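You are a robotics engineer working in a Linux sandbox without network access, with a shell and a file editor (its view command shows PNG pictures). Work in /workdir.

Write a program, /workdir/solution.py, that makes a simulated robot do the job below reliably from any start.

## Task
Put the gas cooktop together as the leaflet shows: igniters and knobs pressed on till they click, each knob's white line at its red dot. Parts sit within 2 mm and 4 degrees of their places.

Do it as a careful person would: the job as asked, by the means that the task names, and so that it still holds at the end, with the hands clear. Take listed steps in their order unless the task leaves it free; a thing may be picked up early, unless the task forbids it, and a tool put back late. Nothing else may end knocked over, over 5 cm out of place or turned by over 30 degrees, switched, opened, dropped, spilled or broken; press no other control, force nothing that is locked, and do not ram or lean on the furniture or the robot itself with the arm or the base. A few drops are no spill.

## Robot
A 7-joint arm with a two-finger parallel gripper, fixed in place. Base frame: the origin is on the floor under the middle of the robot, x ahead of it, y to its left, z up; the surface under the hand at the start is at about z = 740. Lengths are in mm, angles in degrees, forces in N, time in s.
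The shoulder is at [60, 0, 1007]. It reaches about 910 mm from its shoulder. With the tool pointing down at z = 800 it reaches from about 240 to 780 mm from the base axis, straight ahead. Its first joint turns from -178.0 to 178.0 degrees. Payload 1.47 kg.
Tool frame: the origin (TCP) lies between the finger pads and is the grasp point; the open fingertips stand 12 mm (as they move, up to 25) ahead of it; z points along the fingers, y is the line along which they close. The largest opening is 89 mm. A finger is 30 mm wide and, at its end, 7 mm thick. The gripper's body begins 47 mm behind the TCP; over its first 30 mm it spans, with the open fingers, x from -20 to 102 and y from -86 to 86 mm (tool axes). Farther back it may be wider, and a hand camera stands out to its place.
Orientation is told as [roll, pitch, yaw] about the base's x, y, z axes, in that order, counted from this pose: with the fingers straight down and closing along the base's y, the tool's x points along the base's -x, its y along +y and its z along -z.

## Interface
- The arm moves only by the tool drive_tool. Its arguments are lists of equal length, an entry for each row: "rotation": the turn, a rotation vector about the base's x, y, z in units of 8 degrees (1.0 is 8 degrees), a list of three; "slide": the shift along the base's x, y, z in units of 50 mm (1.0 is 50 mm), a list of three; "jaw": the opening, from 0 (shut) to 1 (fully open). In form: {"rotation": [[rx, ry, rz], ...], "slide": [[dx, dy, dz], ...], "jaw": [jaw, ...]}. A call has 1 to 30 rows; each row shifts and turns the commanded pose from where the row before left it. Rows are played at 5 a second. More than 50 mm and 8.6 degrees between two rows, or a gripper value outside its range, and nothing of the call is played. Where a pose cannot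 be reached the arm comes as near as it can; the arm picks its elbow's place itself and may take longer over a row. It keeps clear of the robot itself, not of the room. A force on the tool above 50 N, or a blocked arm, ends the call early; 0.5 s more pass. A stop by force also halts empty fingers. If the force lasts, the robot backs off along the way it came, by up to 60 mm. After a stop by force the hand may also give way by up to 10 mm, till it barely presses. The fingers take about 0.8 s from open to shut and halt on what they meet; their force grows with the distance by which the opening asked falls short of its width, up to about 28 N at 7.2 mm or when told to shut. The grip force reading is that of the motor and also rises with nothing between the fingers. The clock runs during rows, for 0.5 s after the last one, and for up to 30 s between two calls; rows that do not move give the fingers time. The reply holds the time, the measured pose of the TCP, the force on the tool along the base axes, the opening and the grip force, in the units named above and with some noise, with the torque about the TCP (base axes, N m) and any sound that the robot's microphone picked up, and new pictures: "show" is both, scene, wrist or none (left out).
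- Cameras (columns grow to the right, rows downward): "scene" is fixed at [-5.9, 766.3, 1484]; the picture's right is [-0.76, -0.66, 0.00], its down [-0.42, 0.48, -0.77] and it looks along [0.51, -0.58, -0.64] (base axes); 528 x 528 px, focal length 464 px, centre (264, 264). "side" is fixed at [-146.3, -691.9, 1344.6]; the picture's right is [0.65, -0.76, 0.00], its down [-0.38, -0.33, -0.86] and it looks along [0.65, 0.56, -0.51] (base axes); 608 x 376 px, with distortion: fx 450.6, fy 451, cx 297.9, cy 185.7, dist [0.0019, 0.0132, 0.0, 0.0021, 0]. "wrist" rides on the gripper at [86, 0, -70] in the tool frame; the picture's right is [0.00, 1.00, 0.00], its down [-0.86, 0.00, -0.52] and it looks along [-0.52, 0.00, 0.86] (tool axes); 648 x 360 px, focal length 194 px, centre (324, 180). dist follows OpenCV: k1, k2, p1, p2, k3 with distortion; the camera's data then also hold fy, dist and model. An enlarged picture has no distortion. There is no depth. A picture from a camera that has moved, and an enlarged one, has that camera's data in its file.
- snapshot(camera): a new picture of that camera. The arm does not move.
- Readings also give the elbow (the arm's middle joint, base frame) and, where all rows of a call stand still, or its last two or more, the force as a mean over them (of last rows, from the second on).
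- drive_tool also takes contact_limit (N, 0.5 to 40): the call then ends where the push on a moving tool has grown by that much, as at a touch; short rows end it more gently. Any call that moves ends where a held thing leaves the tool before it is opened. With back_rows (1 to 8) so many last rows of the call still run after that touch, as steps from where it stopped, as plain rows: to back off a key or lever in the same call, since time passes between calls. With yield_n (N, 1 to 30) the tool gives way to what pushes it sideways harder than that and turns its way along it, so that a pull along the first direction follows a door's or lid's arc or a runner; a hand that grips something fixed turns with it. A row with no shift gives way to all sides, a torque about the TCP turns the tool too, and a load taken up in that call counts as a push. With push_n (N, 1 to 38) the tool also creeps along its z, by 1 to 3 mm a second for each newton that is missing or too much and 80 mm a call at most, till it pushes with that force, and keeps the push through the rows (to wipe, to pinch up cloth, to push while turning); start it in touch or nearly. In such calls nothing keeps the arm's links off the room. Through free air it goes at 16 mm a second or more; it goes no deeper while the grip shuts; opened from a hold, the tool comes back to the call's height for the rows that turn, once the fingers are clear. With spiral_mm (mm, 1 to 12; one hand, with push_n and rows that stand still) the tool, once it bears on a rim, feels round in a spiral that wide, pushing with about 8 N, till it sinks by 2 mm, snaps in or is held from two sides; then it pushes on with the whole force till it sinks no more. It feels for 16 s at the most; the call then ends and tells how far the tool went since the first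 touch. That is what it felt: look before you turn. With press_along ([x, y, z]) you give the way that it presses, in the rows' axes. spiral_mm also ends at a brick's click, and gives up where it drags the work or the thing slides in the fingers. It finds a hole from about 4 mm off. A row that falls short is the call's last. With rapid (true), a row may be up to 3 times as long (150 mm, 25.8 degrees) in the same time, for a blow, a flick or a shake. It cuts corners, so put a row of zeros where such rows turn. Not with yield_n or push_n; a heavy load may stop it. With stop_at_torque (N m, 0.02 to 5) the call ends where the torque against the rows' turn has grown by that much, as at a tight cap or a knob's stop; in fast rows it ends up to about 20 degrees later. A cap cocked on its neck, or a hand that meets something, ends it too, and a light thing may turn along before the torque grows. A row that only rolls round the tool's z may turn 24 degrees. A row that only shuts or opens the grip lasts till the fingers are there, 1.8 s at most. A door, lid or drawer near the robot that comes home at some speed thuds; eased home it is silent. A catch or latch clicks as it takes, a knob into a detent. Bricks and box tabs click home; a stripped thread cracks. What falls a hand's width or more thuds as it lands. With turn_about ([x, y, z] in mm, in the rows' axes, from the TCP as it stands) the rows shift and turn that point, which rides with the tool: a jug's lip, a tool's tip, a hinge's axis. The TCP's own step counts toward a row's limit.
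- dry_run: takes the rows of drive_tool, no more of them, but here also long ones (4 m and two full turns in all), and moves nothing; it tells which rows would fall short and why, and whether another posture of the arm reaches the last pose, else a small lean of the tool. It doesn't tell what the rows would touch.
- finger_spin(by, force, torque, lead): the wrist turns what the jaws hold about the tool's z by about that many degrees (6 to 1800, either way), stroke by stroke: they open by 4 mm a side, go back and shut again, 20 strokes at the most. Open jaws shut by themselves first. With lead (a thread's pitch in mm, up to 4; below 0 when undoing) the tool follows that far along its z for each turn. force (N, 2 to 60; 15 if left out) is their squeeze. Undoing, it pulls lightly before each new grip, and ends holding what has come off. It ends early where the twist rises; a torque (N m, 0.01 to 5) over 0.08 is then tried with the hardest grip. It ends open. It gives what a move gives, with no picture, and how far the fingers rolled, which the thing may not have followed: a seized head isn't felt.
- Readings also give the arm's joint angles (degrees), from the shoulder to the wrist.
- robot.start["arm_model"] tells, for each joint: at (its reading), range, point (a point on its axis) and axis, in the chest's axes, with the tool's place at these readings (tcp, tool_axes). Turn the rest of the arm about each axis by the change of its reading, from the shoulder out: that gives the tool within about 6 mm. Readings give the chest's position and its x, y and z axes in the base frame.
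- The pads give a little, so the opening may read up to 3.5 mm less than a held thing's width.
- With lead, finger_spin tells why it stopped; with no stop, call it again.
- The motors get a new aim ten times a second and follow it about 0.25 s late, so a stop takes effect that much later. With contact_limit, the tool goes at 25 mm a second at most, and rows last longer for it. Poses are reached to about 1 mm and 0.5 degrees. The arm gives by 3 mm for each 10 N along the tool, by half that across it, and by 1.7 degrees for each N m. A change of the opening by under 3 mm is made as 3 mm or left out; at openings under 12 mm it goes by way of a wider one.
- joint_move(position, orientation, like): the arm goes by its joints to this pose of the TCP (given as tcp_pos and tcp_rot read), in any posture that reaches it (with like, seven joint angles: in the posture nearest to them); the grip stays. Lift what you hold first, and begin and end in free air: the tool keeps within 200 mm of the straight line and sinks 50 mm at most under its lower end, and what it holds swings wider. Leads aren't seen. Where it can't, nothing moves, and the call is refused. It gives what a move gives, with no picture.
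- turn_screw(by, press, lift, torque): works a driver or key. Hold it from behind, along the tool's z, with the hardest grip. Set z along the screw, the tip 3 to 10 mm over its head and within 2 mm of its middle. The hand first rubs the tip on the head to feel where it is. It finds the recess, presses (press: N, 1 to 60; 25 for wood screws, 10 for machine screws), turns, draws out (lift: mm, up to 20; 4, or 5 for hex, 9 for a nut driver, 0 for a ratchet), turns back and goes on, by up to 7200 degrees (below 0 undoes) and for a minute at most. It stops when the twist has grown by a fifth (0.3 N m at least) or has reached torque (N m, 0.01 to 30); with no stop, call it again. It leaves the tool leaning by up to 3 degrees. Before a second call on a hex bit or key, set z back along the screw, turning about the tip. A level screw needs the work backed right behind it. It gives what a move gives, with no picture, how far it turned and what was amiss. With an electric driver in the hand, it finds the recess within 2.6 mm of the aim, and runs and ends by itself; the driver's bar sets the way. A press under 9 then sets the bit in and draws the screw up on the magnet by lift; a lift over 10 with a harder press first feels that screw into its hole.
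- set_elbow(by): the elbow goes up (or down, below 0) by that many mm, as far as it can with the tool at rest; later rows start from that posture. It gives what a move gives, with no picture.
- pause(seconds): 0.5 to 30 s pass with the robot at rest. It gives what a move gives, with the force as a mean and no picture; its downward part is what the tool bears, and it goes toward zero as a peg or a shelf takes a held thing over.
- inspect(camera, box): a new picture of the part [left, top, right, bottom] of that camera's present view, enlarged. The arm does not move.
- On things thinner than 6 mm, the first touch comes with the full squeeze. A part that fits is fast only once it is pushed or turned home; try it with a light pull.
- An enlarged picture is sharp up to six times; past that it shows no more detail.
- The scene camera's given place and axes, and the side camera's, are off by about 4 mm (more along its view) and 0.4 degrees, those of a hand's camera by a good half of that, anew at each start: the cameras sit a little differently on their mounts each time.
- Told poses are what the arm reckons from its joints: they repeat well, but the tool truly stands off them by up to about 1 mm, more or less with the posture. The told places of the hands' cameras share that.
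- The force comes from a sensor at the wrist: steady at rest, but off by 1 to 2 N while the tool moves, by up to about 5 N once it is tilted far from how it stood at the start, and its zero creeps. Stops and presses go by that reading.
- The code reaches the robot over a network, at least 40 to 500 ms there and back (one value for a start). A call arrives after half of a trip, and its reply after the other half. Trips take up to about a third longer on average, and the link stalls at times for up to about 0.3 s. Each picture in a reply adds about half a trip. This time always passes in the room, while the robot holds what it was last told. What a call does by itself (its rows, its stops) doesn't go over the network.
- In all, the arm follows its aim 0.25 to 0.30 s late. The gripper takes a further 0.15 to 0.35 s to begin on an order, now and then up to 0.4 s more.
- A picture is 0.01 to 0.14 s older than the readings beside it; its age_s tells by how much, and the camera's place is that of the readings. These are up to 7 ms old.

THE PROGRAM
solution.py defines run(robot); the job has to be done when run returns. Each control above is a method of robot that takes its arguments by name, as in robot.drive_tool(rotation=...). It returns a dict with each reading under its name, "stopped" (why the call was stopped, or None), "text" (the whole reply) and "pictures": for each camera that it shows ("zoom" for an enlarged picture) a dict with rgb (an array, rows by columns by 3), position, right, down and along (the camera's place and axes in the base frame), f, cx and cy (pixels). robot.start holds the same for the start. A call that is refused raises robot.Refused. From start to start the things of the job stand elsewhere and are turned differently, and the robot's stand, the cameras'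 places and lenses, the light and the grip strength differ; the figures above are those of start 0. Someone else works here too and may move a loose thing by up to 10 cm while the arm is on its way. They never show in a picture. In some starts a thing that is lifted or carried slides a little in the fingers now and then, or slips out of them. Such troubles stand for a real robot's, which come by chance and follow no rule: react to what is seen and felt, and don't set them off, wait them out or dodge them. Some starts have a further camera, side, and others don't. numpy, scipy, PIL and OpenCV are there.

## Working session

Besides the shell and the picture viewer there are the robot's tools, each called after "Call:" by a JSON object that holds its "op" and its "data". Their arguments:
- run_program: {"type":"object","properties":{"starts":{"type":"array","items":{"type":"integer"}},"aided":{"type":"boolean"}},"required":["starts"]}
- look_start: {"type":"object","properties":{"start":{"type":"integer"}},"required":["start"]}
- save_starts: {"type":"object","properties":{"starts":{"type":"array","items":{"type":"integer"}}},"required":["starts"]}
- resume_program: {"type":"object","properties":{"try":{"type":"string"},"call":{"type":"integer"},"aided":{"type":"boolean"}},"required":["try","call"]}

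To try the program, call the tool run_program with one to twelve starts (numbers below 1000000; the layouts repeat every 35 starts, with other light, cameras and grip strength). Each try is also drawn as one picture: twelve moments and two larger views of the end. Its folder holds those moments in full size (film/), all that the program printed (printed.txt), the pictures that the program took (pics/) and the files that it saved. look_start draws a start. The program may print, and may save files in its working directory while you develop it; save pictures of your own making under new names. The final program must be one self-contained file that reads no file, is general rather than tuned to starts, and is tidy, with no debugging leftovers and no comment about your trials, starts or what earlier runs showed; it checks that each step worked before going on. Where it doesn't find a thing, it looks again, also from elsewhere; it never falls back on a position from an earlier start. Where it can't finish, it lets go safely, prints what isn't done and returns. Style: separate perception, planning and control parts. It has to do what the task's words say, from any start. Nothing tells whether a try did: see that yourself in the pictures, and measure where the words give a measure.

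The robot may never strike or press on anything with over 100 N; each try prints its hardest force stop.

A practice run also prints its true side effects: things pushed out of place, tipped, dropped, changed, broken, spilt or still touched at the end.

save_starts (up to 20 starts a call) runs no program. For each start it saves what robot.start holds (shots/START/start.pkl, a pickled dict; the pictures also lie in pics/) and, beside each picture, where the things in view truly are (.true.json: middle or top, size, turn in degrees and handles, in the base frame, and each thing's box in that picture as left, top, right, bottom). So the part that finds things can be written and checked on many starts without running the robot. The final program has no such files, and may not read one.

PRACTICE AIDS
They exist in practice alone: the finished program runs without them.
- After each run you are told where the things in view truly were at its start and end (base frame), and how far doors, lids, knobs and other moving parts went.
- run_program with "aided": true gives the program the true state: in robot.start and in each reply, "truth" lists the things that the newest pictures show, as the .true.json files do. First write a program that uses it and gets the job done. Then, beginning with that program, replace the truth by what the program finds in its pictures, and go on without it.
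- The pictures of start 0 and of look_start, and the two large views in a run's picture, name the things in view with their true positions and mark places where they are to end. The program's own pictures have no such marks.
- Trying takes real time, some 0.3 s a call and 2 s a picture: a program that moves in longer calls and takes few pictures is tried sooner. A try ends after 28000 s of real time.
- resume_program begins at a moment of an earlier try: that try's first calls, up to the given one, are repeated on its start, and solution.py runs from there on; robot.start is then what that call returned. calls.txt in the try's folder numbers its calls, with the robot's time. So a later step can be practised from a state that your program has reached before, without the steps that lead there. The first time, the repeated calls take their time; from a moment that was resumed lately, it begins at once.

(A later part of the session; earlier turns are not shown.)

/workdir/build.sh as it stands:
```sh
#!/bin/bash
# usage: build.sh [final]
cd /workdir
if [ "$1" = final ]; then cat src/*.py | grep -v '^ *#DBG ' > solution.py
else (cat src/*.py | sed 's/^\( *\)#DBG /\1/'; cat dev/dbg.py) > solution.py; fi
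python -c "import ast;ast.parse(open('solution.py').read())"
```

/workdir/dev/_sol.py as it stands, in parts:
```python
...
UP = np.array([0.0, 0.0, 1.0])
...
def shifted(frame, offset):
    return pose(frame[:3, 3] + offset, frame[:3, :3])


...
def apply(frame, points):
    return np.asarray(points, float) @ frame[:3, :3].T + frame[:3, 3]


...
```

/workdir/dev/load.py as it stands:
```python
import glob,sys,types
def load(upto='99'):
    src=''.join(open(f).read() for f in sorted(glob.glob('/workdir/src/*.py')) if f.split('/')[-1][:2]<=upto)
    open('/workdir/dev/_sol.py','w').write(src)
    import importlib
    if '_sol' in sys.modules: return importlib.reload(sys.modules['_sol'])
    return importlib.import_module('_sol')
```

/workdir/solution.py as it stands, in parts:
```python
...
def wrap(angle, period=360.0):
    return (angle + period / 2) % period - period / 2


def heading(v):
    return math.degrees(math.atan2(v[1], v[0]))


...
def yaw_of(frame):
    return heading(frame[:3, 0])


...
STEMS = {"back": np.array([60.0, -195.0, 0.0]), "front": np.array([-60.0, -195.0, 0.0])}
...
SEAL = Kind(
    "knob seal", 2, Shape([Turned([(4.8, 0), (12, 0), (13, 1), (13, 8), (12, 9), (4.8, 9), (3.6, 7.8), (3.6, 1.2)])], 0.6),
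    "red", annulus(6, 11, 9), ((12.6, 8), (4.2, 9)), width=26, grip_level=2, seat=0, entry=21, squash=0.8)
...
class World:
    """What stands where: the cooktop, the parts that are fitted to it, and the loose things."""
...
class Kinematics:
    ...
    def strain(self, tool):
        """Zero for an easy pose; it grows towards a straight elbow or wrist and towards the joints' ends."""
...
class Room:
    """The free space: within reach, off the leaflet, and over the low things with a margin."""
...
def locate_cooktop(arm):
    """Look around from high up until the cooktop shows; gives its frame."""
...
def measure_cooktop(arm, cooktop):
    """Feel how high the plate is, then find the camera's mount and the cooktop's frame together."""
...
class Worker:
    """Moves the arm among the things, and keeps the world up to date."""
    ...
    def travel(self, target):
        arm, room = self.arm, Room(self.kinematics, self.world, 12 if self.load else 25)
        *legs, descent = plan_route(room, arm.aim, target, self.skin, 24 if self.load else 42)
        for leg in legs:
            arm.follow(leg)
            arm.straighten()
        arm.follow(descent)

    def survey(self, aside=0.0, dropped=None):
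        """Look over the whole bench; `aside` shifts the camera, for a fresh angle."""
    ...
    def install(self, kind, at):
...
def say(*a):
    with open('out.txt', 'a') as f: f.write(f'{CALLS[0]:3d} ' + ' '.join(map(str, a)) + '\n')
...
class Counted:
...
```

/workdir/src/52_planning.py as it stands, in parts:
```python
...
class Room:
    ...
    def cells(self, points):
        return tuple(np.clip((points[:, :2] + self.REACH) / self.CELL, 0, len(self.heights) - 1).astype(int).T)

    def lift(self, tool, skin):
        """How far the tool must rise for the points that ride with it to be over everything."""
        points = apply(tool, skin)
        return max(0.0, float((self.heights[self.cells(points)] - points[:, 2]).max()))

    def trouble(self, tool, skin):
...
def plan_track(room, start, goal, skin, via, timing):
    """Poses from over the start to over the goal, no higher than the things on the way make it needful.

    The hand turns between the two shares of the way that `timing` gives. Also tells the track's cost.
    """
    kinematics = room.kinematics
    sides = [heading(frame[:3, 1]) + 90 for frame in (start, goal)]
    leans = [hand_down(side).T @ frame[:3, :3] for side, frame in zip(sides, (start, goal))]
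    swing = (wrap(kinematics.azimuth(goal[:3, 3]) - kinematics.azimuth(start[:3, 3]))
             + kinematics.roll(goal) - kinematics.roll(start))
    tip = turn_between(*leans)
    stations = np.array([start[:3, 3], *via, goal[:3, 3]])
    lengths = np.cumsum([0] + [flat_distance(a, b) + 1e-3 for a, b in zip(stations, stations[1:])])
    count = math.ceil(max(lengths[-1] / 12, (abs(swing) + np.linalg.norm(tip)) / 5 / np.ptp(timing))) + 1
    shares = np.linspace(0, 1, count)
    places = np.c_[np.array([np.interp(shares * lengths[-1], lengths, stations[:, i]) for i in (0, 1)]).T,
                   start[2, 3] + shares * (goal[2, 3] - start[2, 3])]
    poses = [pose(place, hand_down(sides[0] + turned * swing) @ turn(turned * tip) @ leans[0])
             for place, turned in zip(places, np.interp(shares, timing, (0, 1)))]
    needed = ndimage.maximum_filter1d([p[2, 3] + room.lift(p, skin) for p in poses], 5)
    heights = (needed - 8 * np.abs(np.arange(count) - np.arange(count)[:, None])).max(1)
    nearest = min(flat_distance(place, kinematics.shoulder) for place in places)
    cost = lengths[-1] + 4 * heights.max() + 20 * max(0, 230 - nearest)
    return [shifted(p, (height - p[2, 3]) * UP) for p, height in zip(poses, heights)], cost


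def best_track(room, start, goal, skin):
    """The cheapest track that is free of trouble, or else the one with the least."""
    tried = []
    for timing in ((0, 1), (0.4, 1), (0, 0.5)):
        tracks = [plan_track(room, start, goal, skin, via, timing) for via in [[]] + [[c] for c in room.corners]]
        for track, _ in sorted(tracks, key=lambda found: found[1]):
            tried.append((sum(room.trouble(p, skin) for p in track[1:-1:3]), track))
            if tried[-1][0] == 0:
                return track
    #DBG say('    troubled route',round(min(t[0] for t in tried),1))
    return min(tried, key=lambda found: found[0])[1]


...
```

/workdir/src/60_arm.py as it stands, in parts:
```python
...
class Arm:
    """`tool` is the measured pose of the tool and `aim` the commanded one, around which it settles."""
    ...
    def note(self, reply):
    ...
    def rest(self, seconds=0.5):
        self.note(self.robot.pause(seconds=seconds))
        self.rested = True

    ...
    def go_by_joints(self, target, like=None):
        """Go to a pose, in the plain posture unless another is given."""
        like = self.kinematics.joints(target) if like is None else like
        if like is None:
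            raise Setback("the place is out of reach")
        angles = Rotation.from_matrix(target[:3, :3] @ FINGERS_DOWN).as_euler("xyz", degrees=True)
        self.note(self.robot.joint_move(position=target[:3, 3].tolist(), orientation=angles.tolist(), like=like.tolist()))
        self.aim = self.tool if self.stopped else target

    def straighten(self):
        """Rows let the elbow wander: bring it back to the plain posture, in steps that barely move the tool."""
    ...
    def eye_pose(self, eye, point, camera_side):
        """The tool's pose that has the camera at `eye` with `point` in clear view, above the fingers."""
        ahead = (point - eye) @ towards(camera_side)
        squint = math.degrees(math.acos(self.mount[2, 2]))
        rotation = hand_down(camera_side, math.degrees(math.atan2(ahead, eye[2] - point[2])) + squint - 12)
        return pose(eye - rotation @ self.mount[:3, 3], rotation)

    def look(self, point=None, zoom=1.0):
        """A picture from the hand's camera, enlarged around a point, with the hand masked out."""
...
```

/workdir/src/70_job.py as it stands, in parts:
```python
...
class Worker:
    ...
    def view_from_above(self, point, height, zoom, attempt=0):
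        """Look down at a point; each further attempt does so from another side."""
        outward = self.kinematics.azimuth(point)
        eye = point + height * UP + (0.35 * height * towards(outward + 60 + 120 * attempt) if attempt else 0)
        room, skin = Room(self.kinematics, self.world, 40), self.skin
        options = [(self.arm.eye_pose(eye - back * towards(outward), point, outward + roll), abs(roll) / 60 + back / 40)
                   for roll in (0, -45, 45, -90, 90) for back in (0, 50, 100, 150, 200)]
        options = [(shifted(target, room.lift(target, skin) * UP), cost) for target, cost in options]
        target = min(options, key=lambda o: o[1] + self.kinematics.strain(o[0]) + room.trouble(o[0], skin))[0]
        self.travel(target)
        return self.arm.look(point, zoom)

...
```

View /workdir/start0/pics/000_scene.png

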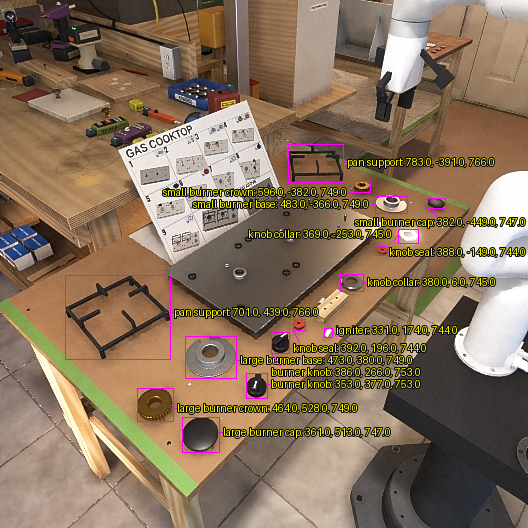

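```bash
cd /workdir && cat dev/r1.py dev/common.py dev/hdr.py dev/o.sh; cat dev/sh.py; ls dev runs shots | head -120
```

```text
from sh import *
import time
S_=shots('015_start4'); d=S_[max(c for c in S_ if c<=819)]; K=Kinematics(start(4)); W=world(d)
th=min([t for t in W.loose if t.kind is SUPPORT],key=lambda t:np.linalg.norm(t.middle-[780,329,766]))
goals=alike_frames(SUPPORT,W.cooktop@pose(BURNERS['small']))
h=plan_handling(K,upright_grips(SUPPORT),alike_frames(SUPPORT,th.frame),goals,W.bodies(th))
t=time.time(); R=Room(K,W,25); sk=hand_shape(20).skin
tr=best_track(R,d['tool'],shifted(h.tool,55*UP),sk); print(len(tr),[round(R.trouble(p,sk)) for p in tr],time.time()-t)
W.loose.remove(th); R=Room(K,W,12); sk=np.concatenate([sk,apply(inverse(h.grip.tool),SUPPORT.shape.skin)])
tr=best_track(R,h.tool,shifted(h.goal@h.grip.tool,19*UP),sk); print(len(tr),[round(R.trouble(p,sk)) for p in tr],[round(p[2,3]) for p in tr],time.time()-t)
for r,c in (('015_start0',128),('015_start4',91),('015_start4',698),('015_start0',813),('015_start0',742),('015_start4',640)):
    d=shots(r)[c]; v=view(d,False); v.tool=d['tool']; k=KN[d['load'][0]]; F=d['tool']@d['load'][1]; t=time.time(); th=fit_held(v,k,F,hand_shape(round(d['opening']))); print(k.name,round(th.match,2),change_between(F,th.frame),round(time.time()-t,1))
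import json,glob,pickle
import numpy as np, cv2
from PIL import Image
def start(i): return pickle.load(open(f'/workdir/shots/{i}/start.pkl','rb'))
def truth(i):
    T={}
    for f in glob.glob(f'/workdir/shots/{i}/pics/*.true.json'):
        for t in json.load(open(f))['things']:
            T[(t['name'],tuple(t['centre']))]=t
    return list(T.values())
def loadpic(path):
    p=json.load(open(path.replace('.png','.json')))
    for k in ('position','right','down','along'): p[k]=np.array(p[k])
    p['rgb']=np.array(Image.open(path).convert('RGB'))
    return p
def proj(p,P):
    d=np.asarray(P,float)-p['position']
    z=d@p['along']
    return np.stack([p['cx']+p['f']*(d@p['right'])/z, p['cy']+p.get('fy',p['f'])*(d@p['down'])/z],-1),z
def ortho(p,x0,x1,y0,y1,z,res):
    xs=np.arange(x1,x0,-res); ys=np.arange(y1,y0,-res)
    X,Y=np.meshgrid(xs,ys,indexing='ij')
    uv,zz=proj(p,np.stack([X,Y,np.full_like(X,z)],-1))
    uv[zz<=0]=-10
    return cv2.remap(p['rgb'],(uv[...,0]-.5).astype('f4'),(uv[...,1]-.5).astype('f4'),cv2.INTER_CUBIC)
def sheet(ims,cols,path):
    h=max(i.shape[0] for i in ims); w=max(i.shape[1] for i in ims)
    rows=(len(ims)+cols-1)//cols
    W=np.zeros((rows*h,cols*w,3),np.uint8)
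    for k,i in enumerate(ims):
        if i.ndim==2: i=np.dstack([i]*3)
        W[k//cols*h:k//cols*h+i.shape[0],k%cols*w:k%cols*w+i.shape[1]]=i
    Image.fromarray(W).save(path)
from common import *
from load import load; S=load(); globals().update({k:v for k,v in vars(S).items() if not k.startswith('__')})
np.set_printoptions(precision=2,suppress=True,linewidth=170)
def draw(v,items,k=1,crop=None):
    im=cv2.resize((v.rgb*255).astype('u1'),None,fx=k,fy=k,interpolation=cv2.INTER_CUBIC)
    for it in items:
        _,px,_=v.outline(*it)
        for p in px: 
            x,y=np.round((p+0.5)*k-0.5).astype(int); im[y,x]=(0,255,0)
    if crop is not None:
        c,w=crop; c=(v.project(c)*k).astype(int); im=np.pad(im,((w,w),(w,w),(0,0))); c=np.clip(c,0,np.array(im.shape[1::-1])-2*w)
        im=im[c[1]:c[1]+2*w,c[0]:c[0]+2*w]
    return im
#!/bin/bash
# usage: o.sh run from to [width]
awk -v a=${2:-0} -v b=${3:-99999} '$1>=a && $1<=b' /workdir/runs/$1*/out.txt | grep -v -e straighten -e '  push' | sed 's/  */ /g; s/\[ /[/g; s/ \]/]/g; s/-0\.\([] ]\)/0\1/g; s/\([0-9]\)\.\([] ]\)/\1\2/g' | cut -c1-${4:-130}
from hdr import *
import os,sys
KN={k.name:k for k in KINDS}
def shots(run):
    path=glob.glob(f'/workdir/runs/{run}*')[0]
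    L=pickle.load(open(path+'/shots.pkl','rb'))
    fs=[f for f in sorted(glob.glob(path+'/pics/*.png')) if not os.path.basename(f).startswith('000')]
    fs=fs[len(fs)-len(L):] if len(fs)>=len(L) else fs
    out={}
    for f,d in zip(fs,L):
        d['file']=f; out[d['call']]=d
    return out
def view(d,mask=True):
    p=loadpic(d['file']); v=View(p,told_camera(p) if abs(d['mount'][0,3])<40 else d['tool'],d['mount'])
    if mask: v.mask(hand_shape(round(d['opening'])),d['tool'])
    return v
def world(d):
    W=World(d['cooktop']); W.fitted=[Thing(KN[n],f) for n,f in d['fitted']]; W.loose=[Thing(KN[n],f,m) for n,f,m in d['loose']]; return W
def overlay(d,after=None,k=1):
    v=view(d,False); items=[]; e=after or d
    if e['cooktop'] is not None:
        items=[b for b in world(e).bodies() if b[0] is not LEAFLET]
    if e['load']: items.append((KN[e['load'][0]].shape,d['tool']@e['load'][1]))
    im=draw(v,items,k); cv2.putText(im,f"{d['call']} {d['tag']}",(4,14),0,0.45,(255,255,0),1); return im
if __name__=='__main__':
    S_=shots(sys.argv[1])
    if len(sys.argv)==2:
        print(' | '.join(f"{c} {d['tag']}" for c,d in S_.items()))
    else:
        cs=list(S_); ims=[]
        for a in sys.argv[2:]:
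            raw=a.endswith('r'); nxt=a.endswith('n'); c=int(a.rstrip('rn')); d=S_[c]
            ims.append((view(d).rgb*255).astype('u1') if raw else overlay(d,S_[cs[cs.index(c)+1]] if nxt else None))
        sheet(ims,2,'/tmp/a.png')
dev:
_sol.py
c1.py
common.py
d1.pkl
d1.py
d2.py
d3.py
d4.py
d5.py
data.py
dbg.py
e1.py
e2.py
e3.py
e4.py
e5.py
g1.py
g2.py
g3.py
g4.py
g5.py
g6.py
g7.py
g8.py
g9.py
h1.py
h2.py
h3.py
hdr.py
i1.py
i2.py
kin.py
l1.py
l2.py
lib0.py
load.py
m1.py
mount0.pkl
o.sh
p1.py
r1.py
sh.py
t.py
x1.py
x2.py

runs:
003_start0
004_start0
005_start0
006_start0
007_start0
008_start0
009_start0
009_start4
010_start10
010_start17
010_start19
010_start23
010_start26
010_start32
010_start5
010_start8
011_start10
012_start0
013_start0
014_start0
014_start4
015_start0
015_start4

shots:
0
1
10
11
12
13
14
15
16
17
18
19
2
20
21
22
23
24
25
26
27
28
29
3
30
31
32
33
34
4
5
6
7
8
9
```

```bash
cd /workdir && python - <<'E'
import re
p='src/52_planning.py'; s=open(p).read()
s=s.replace('''        """How far the tool must rise for the points that ride with it to be over everything."""
        points = apply(tool, skin)
        return max(0.0, float((self.heights[self.cells(points)] - points[:, 2]).max()))
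''','''        """How far the tool must rise, or may sink, for the points that ride with it to be over everything."""
        points = apply(tool, skin)
        return float((self.heights[self.cells(points)] - points[:, 2]).max())
''')
s=s.replace('''    heights = (needed - 8 * np.abs(np.arange(count) - np.arange(count)[:, None])).max(1)
''','''    heights = np.maximum((needed - 8 * np.abs(np.arange(count) - np.arange(count)[:, None])).max(1), places[:, 2])
''')
s=s.replace("for p in track[1:-1:3]), track))","for p in track[:0:-3]), track))")
open(p,'w').write(s)
p='src/70_job.py'; s=open(p).read()
s=s.replace("shifted(target, room.lift(target, skin) * UP)","shifted(target, max(0, room.lift(target, skin)) * UP)")
open(p,'w').write(s)
E
./build.sh; cd dev; export OMP_NUM_THREADS=1 OPENBLAS_NUM_THREADS=1; python r1.py
```

```text
8 [0, 0, 0, 0, 0, 0, 0, 0] 0.08070945739746094
44 [0, 0, 0, 0, 0, 0, 0, 0, 0, 0, 0, 0, 0, 0, 0, 0, 0, 0, 0, 0, 0, 0, 0, 0, 0, 0, 0, 0, 0, 0, 0, 0, 0, 0, 0, 0, 0, 0, 0, 0, 0, 0, 0, 0] [832, 832, 832, 832, 832, 832, 832, 832, 832, 832, 832, 832, 838, 846, 854, 862, 870, 878, 886, 894, 894, 894, 894, 894, 894, 894, 894, 894, 894, 886, 878, 886, 894, 894, 894, 894, 894, 894, 894, 894, 894, 894, 886, 878] 0.23992109298706055
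igniter 0.81 [ 0.09 -0.08  0.15  0.03  0.07  0.02] 0.0
igniter 0.77 [-0.73 -0.55 -0.44 -1.11  1.11  0.45] 0.0
knob collar 0.76 [  0.75   0.5    0.19   7.75 -10.94  -0.05] 0.3
pan support 0.87 [-0.14 -1.06 -1.45 -1.4  -0.02  0.18] 0.7
burner knob 0.83 [ 0.58  0.07 -0.52 -0.    0.    0.43] 0.4
knob seal 0.83 [-0.34 -0.18  0.36  0.    0.    0.  ] 0.4
```

Call:
{"op": "run_program", "data": {"starts": [0,4,7]}}

```text
start 0: the program crashed; ended at 320 s after 158 calls; force stops 0; side effects: none; picture: runs/016_start0/film.png
truly, at the start (base frame, mm): large burner base middle [473.0, 380.0, 749.0], turned -119.0 degrees; large burner crown middle [464.0, 528.0, 749.0], turned -164.0 degrees; large burner cap middle [361.0, 513.0, 747.0], turned -141.0 degrees; pan support middle [701.0, 439.0, 766.0], turned -6.0 degrees; knob seal middle [388.0, -149.0, 744.0], turned 103.0 degrees; knob collar middle [380.0, 6.0, 745.0], turned 168.0 degrees; small burner base middle [483.0, -366.0, 749.0], turned 165.0 degrees; small burner crown middle [596.0, -382.0, 749.0], turned -91.0 degrees; small burner cap middle [382.0, -449.0, 747.0], turned 179.0 degrees; pan support middle [783.0, -391.0, 766.0], turned -47.0 degrees; knob seal middle [392.0, 196.0, 744.0], turned -81.0 degrees; knob collar middle [369.0, -253.0, 745.0], turned 128.0 degrees; igniter middle [331.0, 174.0, 744.0], turned -79.0 degrees; burner knob middle [353.0, 377.0, 753.0], turned 28.0 degrees; igniter middle [396.0, 107.0, 744.0], turned 97.0 degrees; burner knob middle [386.0, 266.0, 753.0], turned 172.0 degrees
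truly, at the end (base frame, mm): large burner base middle [473.0, 380.0, 749.0], turned -119.0 degrees; large burner crown middle [464.0, 528.0, 749.0], turned -164.0 degrees; large burner cap middle [361.0, 513.0, 747.0], turned -141.0 degrees; pan support middle [701.0, 439.0, 766.0], turned -6.0 degrees; knob seal middle [388.0, -149.0, 744.0], turned 103.0 degrees; knob collar middle [380.0, 6.0, 745.0], turned 168.0 degrees; small burner base middle [483.0, -366.0, 749.0], turned 165.0 degrees; small burner crown middle [596.0, -382.0, 749.0], turned -91.0 degrees; small burner cap middle [382.0, -449.0, 747.0], turned 179.0 degrees; pan support middle [783.0, -391.0, 766.0], turned -47.0 degrees; knob seal middle [392.0, 196.0, 744.0], turned -81.0 degrees; knob collar middle [369.0, -253.0, 745.0], turned 128.0 degrees; igniter middle [610.0, 192.0, 795.0], turned 63.0 degrees; burner knob middle [353.0, 377.0, 753.0], turned 28.0 degrees; igniter middle [604.0, 2.0, 795.0], turned 90.0 degrees; burner knob middle [386.0, 266.0, 753.0], turned 172.0 degrees
Traceback (most recent call last):
  File "solution.py", line 1762, in run
    _run(Counted(robot))
    ~~~~^^^^^^^^^^^^^^^^
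  File "solution.py", line 1714, in run
    worker.install(kind, at)
    ~~~~~~~~~~~~~~^^^^^^^^^^
  File "solution.py", line 1683, in install
    thing = self.find(kind)
  File "solution.py", line 1531, in find
    view = self.view_from_above(point, 330 if kind is SUPPORT else 250, 1.8 if kind is SUPPORT else 2, attempt)
  File "solution.py", line 1513, in view_from_above
    self.travel(target)
    ~~~~~~~~~~~^^^^^^^^
  File "solution.py", line 1486, in travel
    arm.straighten()
    ~~~~~~~~~~~~~~^^
  File "solution.py", line 1396, in straighten
    self.go_by_joints(self.aim, start + (plain - start) * step / steps)
    ~~~~~~~~~~~~~~~~~^^^^^^^^^^^^^^^^^^^^^^^^^^^^^^^^^^^^^^^^^^^^^^^^^^
  File "solution.py", line 1384, in go_by_joints
    self.note(self.robot.joint_move(position=target[:3, 3].tolist(), orientation=angles.tolist(), like=like.tolist()))
              ~~~~~~~~~~~~~~~~~~~~~^^^^^^^^^^^^^^^^^^^^^^^^^^^^^^^^^^^^^^^^^^^^^^^^^^^^^^^^^^^^^^^^^^^^^^^^^^^^^^^^^^
  File "solution.py", line 1756, in g
    return f(**k)
Refused: it found no way there; nothing moved

start 4: the program ran to its end; ended at 331 s after 190 calls; force stops 0; side effects: none; picture: runs/016_start4/film.png
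truly, at the start (base frame, mm): large burner base middle [75.0, 602.0, 749.0], turned -57.0 degrees; large burner crown middle [-101.0, 642.0, 749.0], turned 93.0 degrees; large burner cap middle [-28.0, 542.0, 747.0], turned 66.0 degrees; pan support middle [177.0, 798.0, 766.0], turned 82.0 degrees; knob seal middle [290.0, 210.0, 744.0], turned -45.0 degrees; knob collar middle [349.0, 179.0, 745.0], turned -75.0 degrees; small burner base middle [483.0, 82.0, 749.0], turned -121.0 degrees; small burner crown middle [529.0, -50.0, 749.0], turned 156.0 degrees; small burner cap middle [592.0, 148.0, 747.0], turned 143.0 degrees; pan support middle [780.0, 329.0, 766.0], turned 50.0 degrees; knob seal middle [245.0, 316.0, 744.0], turned -46.0 degrees; knob collar middle [601.0, -9.0, 745.0], turned 161.0 degrees; igniter middle [125.0, 351.0, 744.0], turned 102.0 degrees; burner knob middle [43.0, 475.0, 753.0], turned -58.0 degrees; igniter middle [234.0, 276.0, 744.0], turned -64.0 degrees; burner knob middle [70.0, 409.0, 753.0], turned 95.0 degrees
truly, at the end (base frame, mm): large burner base middle [75.0, 602.0, 749.0], turned -57.0 degrees; large burner crown middle [-101.0, 642.0, 749.0], turned 93.0 degrees; large burner cap middle [-28.0, 542.0, 747.0], turned 66.0 degrees; pan support middle [177.0, 798.0, 766.0], turned 82.0 degrees; knob seal middle [290.0, 210.0, 744.0], turned -46.0 degrees; knob collar middle [349.0, 179.0, 745.0], turned -75.0 degrees; small burner base middle [483.0, 82.0, 749.0], turned -121.0 degrees; small burner crown middle [529.0, -50.0, 749.0], turned 156.0 degrees; small burner cap middle [592.0, 148.0, 747.0], turned 143.0 degrees; pan support middle [780.0, 329.0, 766.0], turned 50.0 degrees; knob seal middle [554.0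, 338.0, 783.0], turned -31.0 degrees; knob collar middle [601.0, -9.0, 745.0], turned 161.0 degrees; igniter middle [295.0, 567.0, 795.0], turned 172.0 degrees; burner knob middle [43.0, 475.0, 753.0], turned -58.0 degrees; igniter middle [426.0, 429.0, 795.0], turned 139.0 degrees; burner knob middle [70.0, 409.0, 753.0], turned 95.0 degrees
knob seal the part does not show in the fingers

start 7: the program ran to its end; ended at 280 s after 136 calls; force stops 0; side effects: none; picture: runs/016_start7/film.png
truly, at the start (base frame, mm): large burner base middle [170.0, 583.0, 749.0], turned -75.0 degrees; large burner crown middle [-49.0, 547.0, 749.0], turned -20.0 degrees; large burner cap middle [76.0, 479.0, 747.0], turned -127.0 degrees; pan support middle [283.0, 773.0, 766.0], turned -4.0 degrees; knob seal middle [509.0, 3.0, 744.0], turned 55.0 degrees; knob collar middle [412.0, 90.0, 745.0], turned -33.0 degrees; small burner base middle [703.0, 98.0, 749.0], turned -38.0 degrees; small burner crown middle [748.0, -23.0, 749.0], turned 88.0 degrees; small burner cap middle [615.0, 10.0, 747.0], turned -58.0 degrees; pan support middle [823.0, 210.0, 766.0], turned 43.0 degrees; knob seal middle [320.0, 204.0, 744.0], turned 48.0 degrees; knob collar middle [629.0, -112.0, 745.0], turned -129.0 degrees; igniter middle [270.0, 166.0, 744.0], turned -90.0 degrees; burner knob middle [125.0, 388.0, 753.0], turned -152.0 degrees; igniter middle [296.0, 269.0, 744.0], turned -70.0 degrees; burner knob middle [214.0, 326.0, 753.0], turned 94.0 degrees
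truly, at the end (base frame, mm): large burner base middle [170.0, 583.0, 749.0], turned -75.0 degrees; large burner crown middle [-49.0, 547.0, 749.0], turned -20.0 degrees; large burner cap middle [76.0, 479.0, 747.0], turned -127.0 degrees; pan support middle [283.0, 773.0, 766.0], turned -4.0 degrees; knob seal middle [509.0, 3.0, 744.0], turned 55.0 degrees; knob collar middle [412.0, 90.0, 745.0], turned -33.0 degrees; small burner base middle [703.0, 98.0, 749.0], turned -38.0 degrees; small burner crown middle [748.0, -23.0, 749.0], turned 88.0 degrees; small burner cap middle [615.0, 10.0, 747.0], turned -58.0 degrees; pan support middle [823.0, 210.0, 766.0], turned 43.0 degrees; knob seal middle [320.0, 204.0, 744.0], turned 48.0 degrees; knob collar middle [629.0, -112.0, 745.0], turned -129.0 degrees; igniter middle [366.0, 496.0, 795.0], turned 105.0 degrees; burner knob middle [125.0, 388.0, 753.0], turned -152.0 degrees; igniter middle [296.0, 269.0, 744.0], turned -70.0 degrees; burner knob middle [214.0, 326.0, 753.0], turned 94.0 degrees
igniter there is no room to grip it
igniter there is no room to grip it
igniter there is no room to grip it
igniter there is no room to grip it
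```

```bash
cd /workdir && for s in 0 4 7; do echo "== $s"; dev/o.sh 016_start$s 0 999 170; done; tail -5 runs/016_start0/calls.txt | cut -c1-400
```

```text
== 0
 27 CAL [86.51 0.7 -68.93] [570.92 42.57 779.34] 0.22091295726101684 0.12385613256686868
 51 SURVEY [('pan support', 0.89), ('pan support', 0.85), ('small burner base', 0.94), ('large burner base', 0.84), ('igniter holder', 0.94), ('knob collar', 0.86), ('lar
 58 take igniter [331.3 174.4 744.6] m 0.84 cost 0.8 open 21 w 9 grip [21 0 16] lean 0 roll 68 79
 64 again 0.87 [-0.2 0.4 0.1]
 67 down True [0.8 -0.5 0] [0.2 0.1 0.2]
 68 shut 8.8 28.4 [0.1 0 0.1]
 76 cooktop 0.9 1381 [0.01 -0.2 0.13 0.05]
 77 staged 0.85 [-1.1 -0.7 0.1] -90
 77 take igniter [534.6 95.4 784] m 0.85 cost 2.6 open 21 w 9 grip [21.3 0 33.6] lean 60 roll -103 49
 82 again 0.86 [-0.7 -0.4 -0.1]
 85 down True [1 -1 -0.2] [0.7 -0.1 0.8]
 86 shut 8.8 28.2 [0.7 0 0.1]
 92 cooktop 0.79 1455 [-0.05 -0.47 -0.14 -0.06]
 93 held 0.78 [0 0 0 0 0 -0.8]
 94 lag [1.29 -0.76]
 96 put True [0.9 0.3 5.2 -0.1 0.2 0] [-0.4 0.4 0.3]
 97 rub 1.8 [0.4 0.3] -1.5 [-0.1 0 -0.1]
 99 put True [0.8 0.2 1.2 -0.1 0.2 0] [-0.9 0.5 0.4]
102 extra {'heard': 'snap'}
102 pressed 0.0 [-5.2 -1.4 14.5] snap
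107 check 0.72 [-0.3 -0.4 0]
113 take igniter [396.9 108 744.6] m 0.80 cost 9.1 open 34.3 w 29.3 grip [20.9 -9 14.7] lean 0 roll -12 -11
117 again 0.87 [-0.4 0 1.8]
120 down True [-0.1 0.1 0] [0 -0.2 0.6]
121 shut 28.8 27.9 [0.3 0.5 1.2]
128 cooktop 0.89 2494 [0.05 0.64 0.07 0.02]
129 staged 0.86 [-2.8 -1.4 0.1] 90
129 take igniter [532.8 96.7 783.9] m 0.86 cost 2.5 open 21 w 9 grip [21.3 0 33.6] lean 60 roll 81 58
133 again 0.86 [0.1 0.1 -0.4]
136 down True [0 -0.7 0.1] [-0.6 0.1 1]
137 shut 8.8 28.1 [-0.3 -0.1 0.5]
142 cooktop 0.82 1198 [-0.72 -0.46 0.17 -0.09]
143 held 0.81 [0.4 -0.1 0 0 0 -1]
144 lag [-0.69 -1.1]
146 put True [-0.3 0.3 1.1 0.3 0.1 0.1] [0.4 0.6 0.8]
149 extra {'heard': 'snap'}
149 pressed -0.6 [-3.5 1.3 16.5] snap
154 check 0.82 [0.3 1.3 0]
== 4
 27 CAL [89.13 -0.63 -74.7] [373.55 432.65 778.74] 44.91764315058875 0.1592637188818952
 51 SURVEY [('pan support', 0.87), ('pan support', 0.81), ('large burner base', 0.81), ('small burner base', 0.81), ('igniter holder', 0.92), ('knob collar', 0.84), ('kno
 59 take igniter [125.6 350.6 744] m 0.84 cost 4.4 open 41.3 w 29.3 grip [20.9 0 14.7] lean 0 roll -67 -16
 62 again 0.84 [0 0.2 -0.5]
 65 down True [0.6 0.5 -1.1] [0.2 0.2 0.5]
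 66 shut 28.8 28.0 [0.5 -1 2.8]
 73 cooktop 0.87 2564 [0.06 -0.01 0.26 -0.03]
 74 staged 0.81 [0 -3 0.3] 135
 74 take igniter [309 444.8 783.5] m 0.81 cost 2.4 open 21 w 9 grip [21.3 0 33.6] lean 60 roll 76 66
 78 again 0.85 [-0.2 0.2 0.1]
 81 down True [0.5 -0.5 0] [0.5 0.3 1.1]
 82 shut 8.8 28.2 [0.6 0.3 0.4]
 89 cooktop 0.72 1184 [-0.55 -0.05 -0.29 0.01]
 90 held 0.68 [0 0.2 0 0 0 0.6]
 91 lag [0.17 0.23]
 92 put True [0.2 0.2 1.6 -0.1 0 0.2] [0.1 0.1 0.9]
 95 extra {'heard': 'snap'}
 95 pressed 0.2 [-1.4 -4.4 14.4] snap
100 check 0.75 [0.8 -0.5 0]
104 take igniter [234.1 275.6 744] m 0.83 cost 0.9 open 21 w 9 grip [21 0 16] lean 0 roll 58 74
109 again 0.83 [0 -0.1 0.7]
112 down True [0.3 0.2 0.2] [0.1 0.1 0.1]
113 shut 8.8 28.0 [0.2 0.2 0]
120 cooktop 0.89 1243 [0.39 0.18 0.15 0.07]
121 staged 0.84 [1.6 1.7 0.2] -45
121 take igniter [312 447.6 783.4] m 0.84 cost 2.5 open 21 w 9 grip [21.3 0 33.6] lean 60 roll -108 54
128 again 0.85 [0.4 0 -0.1]
131 down True [-0.1 0.2 0.3] [-0.3 1.2 0.7]
132 shut 8.8 28.1 [-0.3 1.3 0.1]
140 cooktop 0.76 1226 [0.16 0.1 0.04 0.01]
141 held 0.76 [0.1 0.1 0 0 0 0.5]
142 lag [-0.2 0.1]
143 put True [0.3 -0.1 1.3 0.2 0.1 -0.1] [0.1 0 0.7]
146 extra {'heard': 'snap'}
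146 pressed 0.0 [-3.1 -4 16.9] snap
151 check 0.73 [0.4 -0.3 0]
154 take knob seal [244.7 316.1 744] m 0.92 cost 1.1 open 38 w 26 grip [0 0 27.5] lean 0 roll -40 1
158 again 0.9 [-0.2 0 0]
161 down False [0.2 0 0.8] [0.2 0.1 0.2]
162 shut 25.6 2.6 [0.3 0.2 0.3]
166 cooktop 0.85 1651 [-0.65 0.13 0.15 -0.08]
167 held 0.85 [-0.1 0.1 -0.1 0 0 0] 0.85 [0.7 0.1 -0.8 0 -0.8 0]
168 lag [0.44 0.17]
169 put False [0.9 0.4 -1.1 -0.1 0.1 0.1] [-0.6 -0.4 2.4]
174 check 0.88 [1.2 0.1 0]
177 take knob seal [289.5 210.6 744] m 0.91 cost 0.4 open 38 w 26 grip [0 0 27.5] lean 0 roll -3 3
180 again 0.82 [0.3 -0.5 0]
183 down False [0.7 0.1 0.6] [0.5 0 0.1]
184 shut 25.3 0.0 [0.4 0.1 0.3]
189 cooktop 0.86 1048 [1.04 0.18 -0.62 0.07]
190 held 0.14 [2.6 0 2.3 0 0 0] 0.17 [-3.7 0 2.1 0 4.5 0]
190 SETBACK knob seal the part does not show in the fingers
190 END cpu 38
== 7
 27 CAL [87.16 -2.97 -71.31] [443.74 363.35 778.74] 45.51290578258312 0.08966066085795608
 51 SURVEY [('pan support', 0.86), ('pan support', 0.85), ('large burner base', 0.88), ('small burner base', 0.89), ('igniter holder', 0.98), ('knob collar', 0.82), ('lar
 55 take igniter [270.1 166.2 744] m 0.80 cost 0.9 open 21 w 9 grip [21 0 16] lean 0 roll -37 86
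 62 again 0.84 [0.2 -0.8 -1.6]
 65 down True [-0.5 -0.5 0.4] [-1 -0.6 1.6]
 66 shut 8.7 27.6 [-0.7 -0.1 0.5]
 74 cooktop 0.89 1346 [-0.25 0.38 0.32 0.01]
 75 staged 0.84 [-0.7 -0.8 0.3] 136
 75 take igniter [378.5 377.2 783.6] m 0.84 cost 2.4 open 21 w 9 grip [21.3 0 33.6] lean 60 roll 88 55
 78 again 0.84 [0.5 0.2 -0.1]
 81 down True [-0.2 -0.7 0.1] [-0.8 -0.2 1]
 82 shut 8.7 27.5 [-0.7 -0.1 0.3]
 87 cooktop 0.72 1446 [0.84 0.09 0.09 0.03]
 88 held 0.82 [0.2 0.2 0 0 0 0.3]
 89 lag [-0.91 -1.09]
 91 put True [-0.5 0.1 1.1 0 -0.2 0] [0.2 0.3 0.8]
 94 extra {'heard': 'snap'}
 94 pressed -0.3 [-3.2 -3.7 15.9] snap
 99 check 0.79 [-0.4 0.3 0]
103 SETBACK igniter there is no room to grip it
106 SETBACK igniter there is no room to grip it
107 SETBACK igniter there is no room to grip it
130 SURVEY [('pan support', 0.85), ('pan support', 0.84), ('large burner base', 0.95), ('small burner base', 0.88), ('igniter holder', 0.97), ('large burner crown', 0.87)
136 SETBACK igniter there is no room to grip it
136 END cpu 64
153 312.0 s pause
154 312.4 s inspect
155 315.4 s drive_tool
156 317.0 s joint_move
157 319.7 s drive_tool
```

```bash
cd /workdir && grep -h -A3 'take knob seal' runs/01[3-5]*/out.txt | grep shut; cd dev; python sh.py 016_start7 | tr '|' '\n' | tail -14 | tr '\n' '|'; python sh.py 016_start7 103r 103n 106r 136r; cat p1.py
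```

```text
635   shut 24.8 27.8 [ 0.8 -0.5 -0.1]
 88 zoom_on<sight_load | 99 zoom_on<put | 103 view_from_above<find | 106 view_from_above<find | 107 view_from_above<find | 108 view_from_above<find | 112 survey<find | 115 survey<find | 118 survey<find | 121 survey<find | 124 survey<find | 127 survey<find | 130 survey<find | 136 view_from_above<find|from hdr import *
import time,sys
from multiprocessing import Pool
PL=pickle.load(open('plates.pkl','rb')) if glob.glob('plates.pkl') else {}
def world(i):
    s=start(i); T=truth(i); K=Kinematics(s)
    sup=[np.array(t['centre']) for t in T if t['name']=='pan support']
    yaw=round(K.azimuth(np.mean(sup,0))/45)*45; B=upright([60,0,0],yaw)
    if i not in PL:
        sc=View(s['pictures']['scene'],told_camera(s['pictures']['scene']),np.eye(4)); best=None
        fs=[B@pose([510,y,780]) for y in np.arange(-70,71,2)]
        PL[i]=max(fs,key=lambda f:edge_match([sc],PLATE,f))
    W=World(PL[i])
    for t in T:
        k=[k for k in KINDS if k.name==t['name']][0]; c=np.array(t['centre'],float)
        f=upright([c[0],c[1],740],t['yaw']+90)
        if k is IGNITER: f=pose([c[0],c[1],751.5]) if c[2]>750 else lying([c[0],c[1],744.5],t['yaw'])
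        W.loose.append(Thing(k,f))
    return K,W
def work(i):
    K,W=world(i); out=[]; t0=time.time()
    for kind,at in STEPS:
        th=[t for t in W.loose if t.kind is kind][0]
        goals=alike_frames(kind,W.cooktop@pose(at+kind.seat*UP))
        if is_lying(th.frame):
            g=[W.cooktop@lying(FREE_SPOTS[0]+4.5*UP,s) for s in (-90,90)]
            h=plan_handling(K,lying_grips(),[th.frame],g,W.bodies(th))
            if h is None or h.cost>4: out.append(f'lay:{h and round(h.cost,1)}')
            h=plan_handling(K,[raising_grip()],[g[0] if h is None else h.goal],goals,W.bodies(th))
        else: h=plan_handling(K,upright_grips(kind),alike_frames(kind,th.frame),goals,W.bodies(th))
        if h is None or h.cost>3: out.append(f'{kind.name}:{h and (round(h.cost,1),round(180-lean_of(h.tool)),h.opening-h.grip.width)}')
        W.loose.remove(th); W.fitted.append(Thing(kind,goals[0]))
    return f'{i} {time.time()-t0:.0f}s '+' | '.join(out)
if __name__=='__main__':
    with Pool(2) as p:
        for o in p.imap(work,range(35)): print(o)
```

View /tmp/a.png

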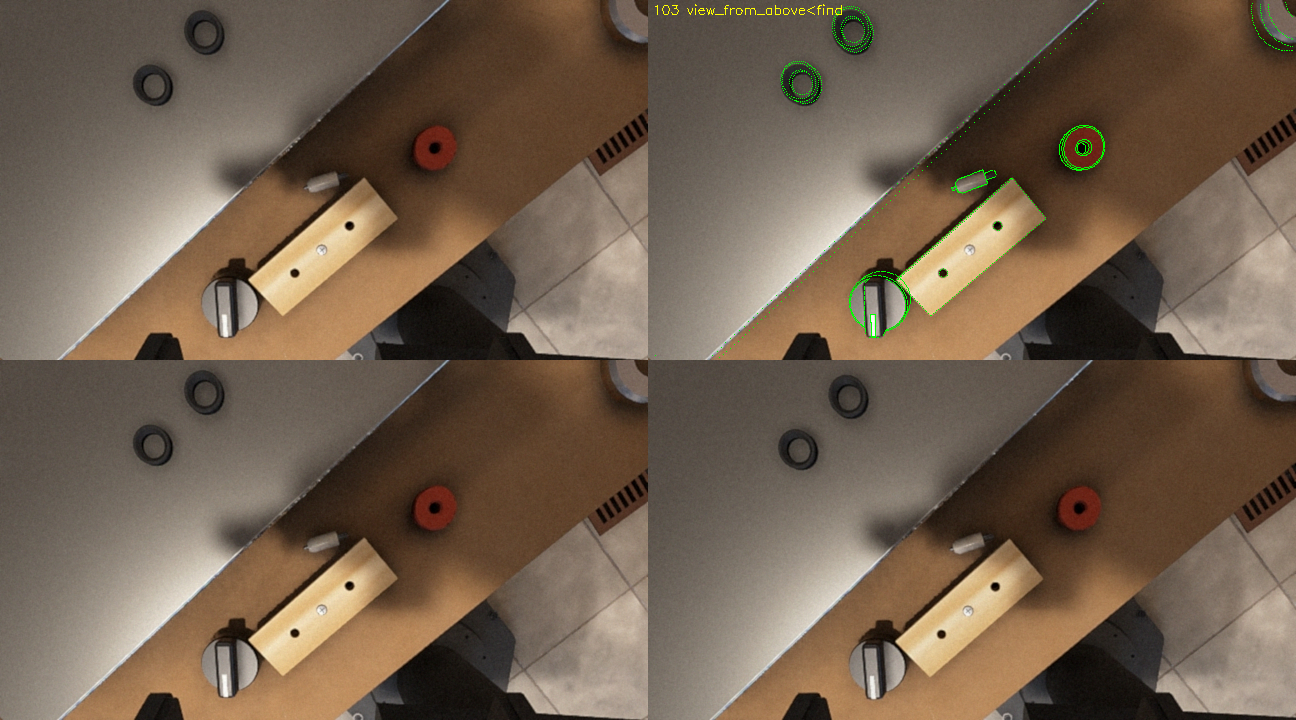

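```bash
cd /workdir && grep -h -A22 'take knob seal' runs/015_start4/out.txt | cut -c1-150 | head -60; echo; grep -h -i -A8 'seal' runs/015_start0/out.txt | cut -c1-150 | grep -v SURVEY | head -50
```

```text
579  take knob seal [289.7 210.4 743.9] m 0.89 cost 0.4 open 38 w 26 grip [ 0.   0.  26.8] lean 0 roll -2 1
580     straighten [ 75.3 -20.1 -35.2 158.6 -18.5  39.6  16.1] 2
585   again 0.8 [-0.4 -0.2  0. ]
588   down False [0.1 0.4 0.6] [ 0.8 -0.3 -0.1]
589   shut 23.2 28.0 [ 0.8 -0.2  0.2]
593   cooktop 0.8 1091 [ 0.24  0.18 -0.4   0.04]
594   held 0.80 [-0.5 -0.  -0.   0.   0.   0. ] 0.80 [-0.6 -0.   0.1  0.   0.   0. ] 0.82 [ 0.7  0.  -1.1  0.  -1.3 -0. ]
596   lag [-0.76 -0.22] [-0.64  0.52]
597   put True [-0.3  0.4 18.7  0.1 -0.   0.3] [ 0.5 -0.4 -0.3]
598    push [554.  337.9 825.4] -2.4 [-0.7 -1.4  2.9] 
599    push [553.9 337.9 825.3] -3.4 [-1.7 -2.   4.5] 
600    push [553.8 337.7 825.3] -4.2 [-1.8 -1.   5.5] 
600   nudged [-0.3  0.3 18.8  0.3 -0.1  0.3] [-1.8 -1.   5.5]
603   cooktop 0.79 1081 [ 0.35  0.2   0.25 -0.04]
604   held 0.80 [0. 0. 0. 0. 0. 0.] 0.80 [ 0.  0. -0.  0.  0.  0.] 0.81 [ 1.   0.  -0.9 -0.  -1.2 -0. ]
605   lag [-0.16 -0.05] [0.16 0.05]
606   put True [ 0.3 -0.2 18.6  0.1 -0.   0.3] [ 0.5 -0.3 -0.1]
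607    push [554.8 337.4 825.6] -2.3 [-0.6 -1.1  3.3] 
608    push [554.8 337.3 825.5] -3.2 [-1.6 -1.7  4.9] 
609    push [554.7 337.3 825.4] -3.9 [-2.4 -2.1  6.4] 
609   nudged [ 0.3 -0.2 18.6  0.1 -0.   0.3] [-2.4 -2.1  6.4]
612   cooktop 0.8 1091 [-0.18  0.06 -0.08  0.02]
613   held 0.82 [ 0. -0. -0.  0.  0.  0.] 0.82 [-0.1 -0.   0.1  0.   0.   0. ] 0.83 [ 1.   0.  -1.   0.  -1.3 -0. ]
--
627  take knob seal [244.5 316.3 743.9] m 0.91 cost 2.1 open 34 w 26 grip [ 4.   0.  26.8] lean 0 roll -29 3
631   again 0.87 [-0.1 -0.   0. ]
634   down False [ 0.7 -0.3  1.8] [ 0.9 -0.4 -0.3]
635   shut 24.8 27.8 [ 0.8 -0.5 -0.1]
639   cooktop 0.89 856 [-0.44  0.03 -0.43  0.07]
640   held 0.83 [ 0.7 -0.  -0.   0.   0.   0. ] 0.83 [ 1.1 -0.  -0.3  0.   0.   0. ] 0.84 [ 2.8 -0.  -1.9 -0.  -1.8 -0. ]
642   lag [-0.57  0.2 ] [ 0.67 -0.2 ]
643   put True [ 0.6 -0.1 19.3  0.1 -0.1  0.2] [ 0.6 -0.6  0.1]
644    push [474.2 256.  827.2] -2.3 [-0.6 -1.4  4. ] 
645    push [474.2 256.  827.1] -3.0 [-1.4 -2.   5.9] 
645   nudged [ 0.7 -0.1 19.4 -0.   0.   0.2] [-1.4 -2.   5.9]
648   cooktop 0.88 858 [ 0.08 -0.25  0.27  0.03]
649   held 0.83 [-0. -0. -0.  0.  0.  0.] 0.83 [-0.2 -0.   0.2  0.   0.   0. ] 0.85 [ 2.2  0.  -2.   0.  -2.6 -0. ]
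651   lag [-0.76  0.14] [ 0.86 -0.14]
652   put True [ 0.5 -0.1 19.2  0.1 -0.1  0.2] [ 0.4 -0.5  0.2]
653    push [474.3 255.8 827.1] -2.1 [-1.  -1.3  4.1] 
654    push [474.2 255.8 827. ] -2.8 [-1.6 -0.5  5.6] 
654   nudged [ 0.6 -0.  19.2  0.1 -0.   0.2] [-1.6 -0.5  5.6]
657   cooktop 0.89 853 [ 0.09  0.27 -0.24 -0.01]
658   held 0.82 [0. 0. 0. 0. 0. 0.] 0.82 [-0.2  0.   0.2  0.   0.   0. ] 0.85 [ 1.9  0.  -1.8  0.  -2.4 -0. ]
660   lag [-0.48  0.85] [ 0.68 -0.05]
661   put True [ 1.1  0.1 19.7  0.1 -0.1  0.2] [ 0.8 -0.4 -0.2]
662    push [474.8 256.2 827.3] -2.3 [-0.6 -1.3  3.8] 

 53     straighten [  9.3 -57.2  45.9 165.1  27.5  52.6  39.7] 3
 59  take igniter [331.1 174.6 744.6] m 0.82 cost 0.9 open 21 w 9 grip [20.3  0.  16. ] lean 0 roll 68 79
 60     straighten [ 62.7 -36.8 -30.8 166.2 -26.8  39.2  13.4] 2
 66   again 0.86 [ 0.5 -0.4  0.5]
 69   down True [-0.5 -0.4  1. ] [-0.1  0.1  0.3]
 70   shut 8.8 28.0 [0.1 0.1 0.3]
 71     straighten [ 32.2  15.6 -21.2 124.6   8.7  40.8 -85. ] 1
 78   cooktop 0.9 1376 [ 0.06 -0.04  0.53  0.05]
--
164     straighten [-22.2 -30.9  34.  150.   27.6  39.7 -20.4] 2
193     straighten [-26.9 -32.6  38.5 150.2  32.1  40.5 -23.6] 2
199     straighten [ -0.3   7.8 -20.3 128.5  23.   16.8 -28.4] 1
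204 SETBACK igniter it is not to be seen
228     straighten [-22.7 -30.9  34.1 149.9  28.   39.7 -20.8] 2
234     straighten [  4.4 -40.7  26.1 159.3   1.5  46.6  53.3] 2
237     straighten [ 26.8 -36.9  21.6 155.2  -5.8  67.1 113.6] 1
242     straighten [ 52.4 -35.5 -17.6 132.1 -19.6  79.5  74.4] 1
267     straighten [-26.7 -32.3  38.3 150.1  31.7  40.3 -23.4] 2
273     straighten [ -0.4   7.8 -20.3 128.4  23.1  16.8 -28.2] 1
278 SETBACK igniter it is not to be seen
302     straighten [-22.6 -31.   34.3 150.   27.4  39.8 -20.3] 2
331     straighten [-26.6 -32.3  38.2 150.1  31.5  40.3 -23.1] 2
337     straighten [  0.4   6.7 -20.5 129.7  22.4  16.5 -27.9] 1
342 SETBACK igniter it is not to be seen
366     straighten [-22.6 -31.   34.1 149.9  27.6  39.9 -20.8] 2
395     straighten [-26.5 -32.2  38.2 150.2  31.4  40.1 -23. ] 2
401     straighten [  0.2   6.8 -20.4 129.6  22.1  16.5 -27.7] 1
406 SETBACK igniter it is not to be seen
408     straighten [-12.9  -6.4  21.5 146.   21.8  15.2 -26.8] 1
410     straighten [ 16.8   0.2  26.1 134.8  -0.4  25.8   0.6] 1
413  take large burner base [473.1 381.4 749.1] m 0.82 cost 0.1 open 70 w 58 grip [ 0.   0.  27.7] lean 0 roll -22 30
414     straighten [ 23.7  26.8  21.7 103.5 -12.2  52.2  29.8] 2
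419   again 0.89 [-0.3 -0.3 -0.1]
--
575  take knob seal [ 389.2 -148.7  744.6] m 0.88 cost 0.2 open 38 w 26 grip [ 0.   0.  26.8] lean 0 roll 4 -5
576     straighten [ -1.6  -7.7 -23.2 149.5  -4.7  37.8  -0.8] 1
580   again 0.82 [-0.5  0.1  0. ]
583   down False [-0.7 -0.1  0.4] [-0.6 -0.6  0.1]
584   shut 24.4 27.7 [-0.4 -1.   0.3]
588   cooktop 0.85 971 [-0.58 -0.05  0.12  0.05]
589   held 0.83 [ 0.7 -0.2  0.   0.   0.   0. ] 0.83 [ 1.  -0.2 -0.3  0.   0.   0. ] 0.84 [ 2.1 -0.2 -1.3  0.  -1.1  0. ]
590   lag [-0.01 -0.59] [0.01 0.59]
591   put True [-0.5 -0.1 17.6  0.   0.1 -0.2] [-0.8 -0.8 -0.1]
--
619  take knob seal [392.5 196.8 744.6] m 0.94 cost 0.1 open 38 w 26 grip [ 0.   0.  26.8] lean 0 roll -11 -1
620     straighten [  3.3  -8.4  27.1 142.8   5.7  44.7   6.3] 1
624   again 0.77 [-0.3  0.2  0. ]
627   down False [ 0.4 -0.5  0.6] [-0.3 -0.9  0. ]
628   shut 24.4 27.8 [-0.3 -0.8  0.1]
629     straighten [  1.6  11.9 -20.9 125.7   6.4  43.1  -3.7] 1
```

```bash
cd /workdir && python - <<'E'
p='src/60_arm.py'; s=open(p).read()
s=s.replace('''        self.note(self.robot.joint_move(position=target[:3, 3].tolist(), orientation=angles.tolist(), like=like.tolist()))
''','''        try:
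            reply = self.robot.joint_move(position=target[:3, 3].tolist(), orientation=angles.tolist(), like=like.tolist())
        except self.robot.Refused:
            #DBG say('    REFUSED',self.joints,like,target[:3,3])
            return False
        self.note(reply)
''').replace('''        self.aim = self.tool if self.stopped else target
''','''        self.aim = self.tool if self.stopped else target
        return True
''')
open(p,'w').write(s)
E
cat > dev/x3.py <<'E'

def run(robot):
    robot = Counted(robot)
    arm = Arm(robot)
    world = World(measure_cooktop(arm, locate_cooktop(arm)))
    w = Worker(arm, world); w.survey()
    C = world.cooktop; yaw = yaw_of(C)
    for eye, point in (((-250, -340, 110), (-140, -245, -25)), ((-270, 250, 100), (-140, 150, -25)), ((0, 400, 120), (0, 245, -25))):
        eye, point = apply(C, eye), apply(C, point)
        for side in (heading(eye - point), yaw + np.sign(wrap(heading(eye - point) - yaw)) * 110):
            t = arm.eye_pose(eye, point, side)
            if arm.kinematics.strain(t) < 20:
                t = shifted(t, max(0, Room(arm.kinematics, world, 15).lift(t, w.skin)) * UP)
                w.travel(t); arm.look(point, 3); break
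    real = arm.set_jaw
    for at, last in zip(STEMS.values(), LASTS):
        def set_jaw(o):
            if abs(o - 25.2) < 0.01:
                for a in (25.4, 25, 24.6, 24.2, 23.6, 23, 22, last):
                    real(30); real(a); arm.rest(); say('ask', a, arm.opening, arm.squeeze)
            else: real(o)
        arm.set_jaw = set_jaw
        try: w.install(SEAL, at)
        except Setback as e: say('SETBACK', e); w.load = None
LASTS = (24.2, 23)
E
./build.sh; cat dev/x3.py >> solution.py
```

```text
(no output)
```

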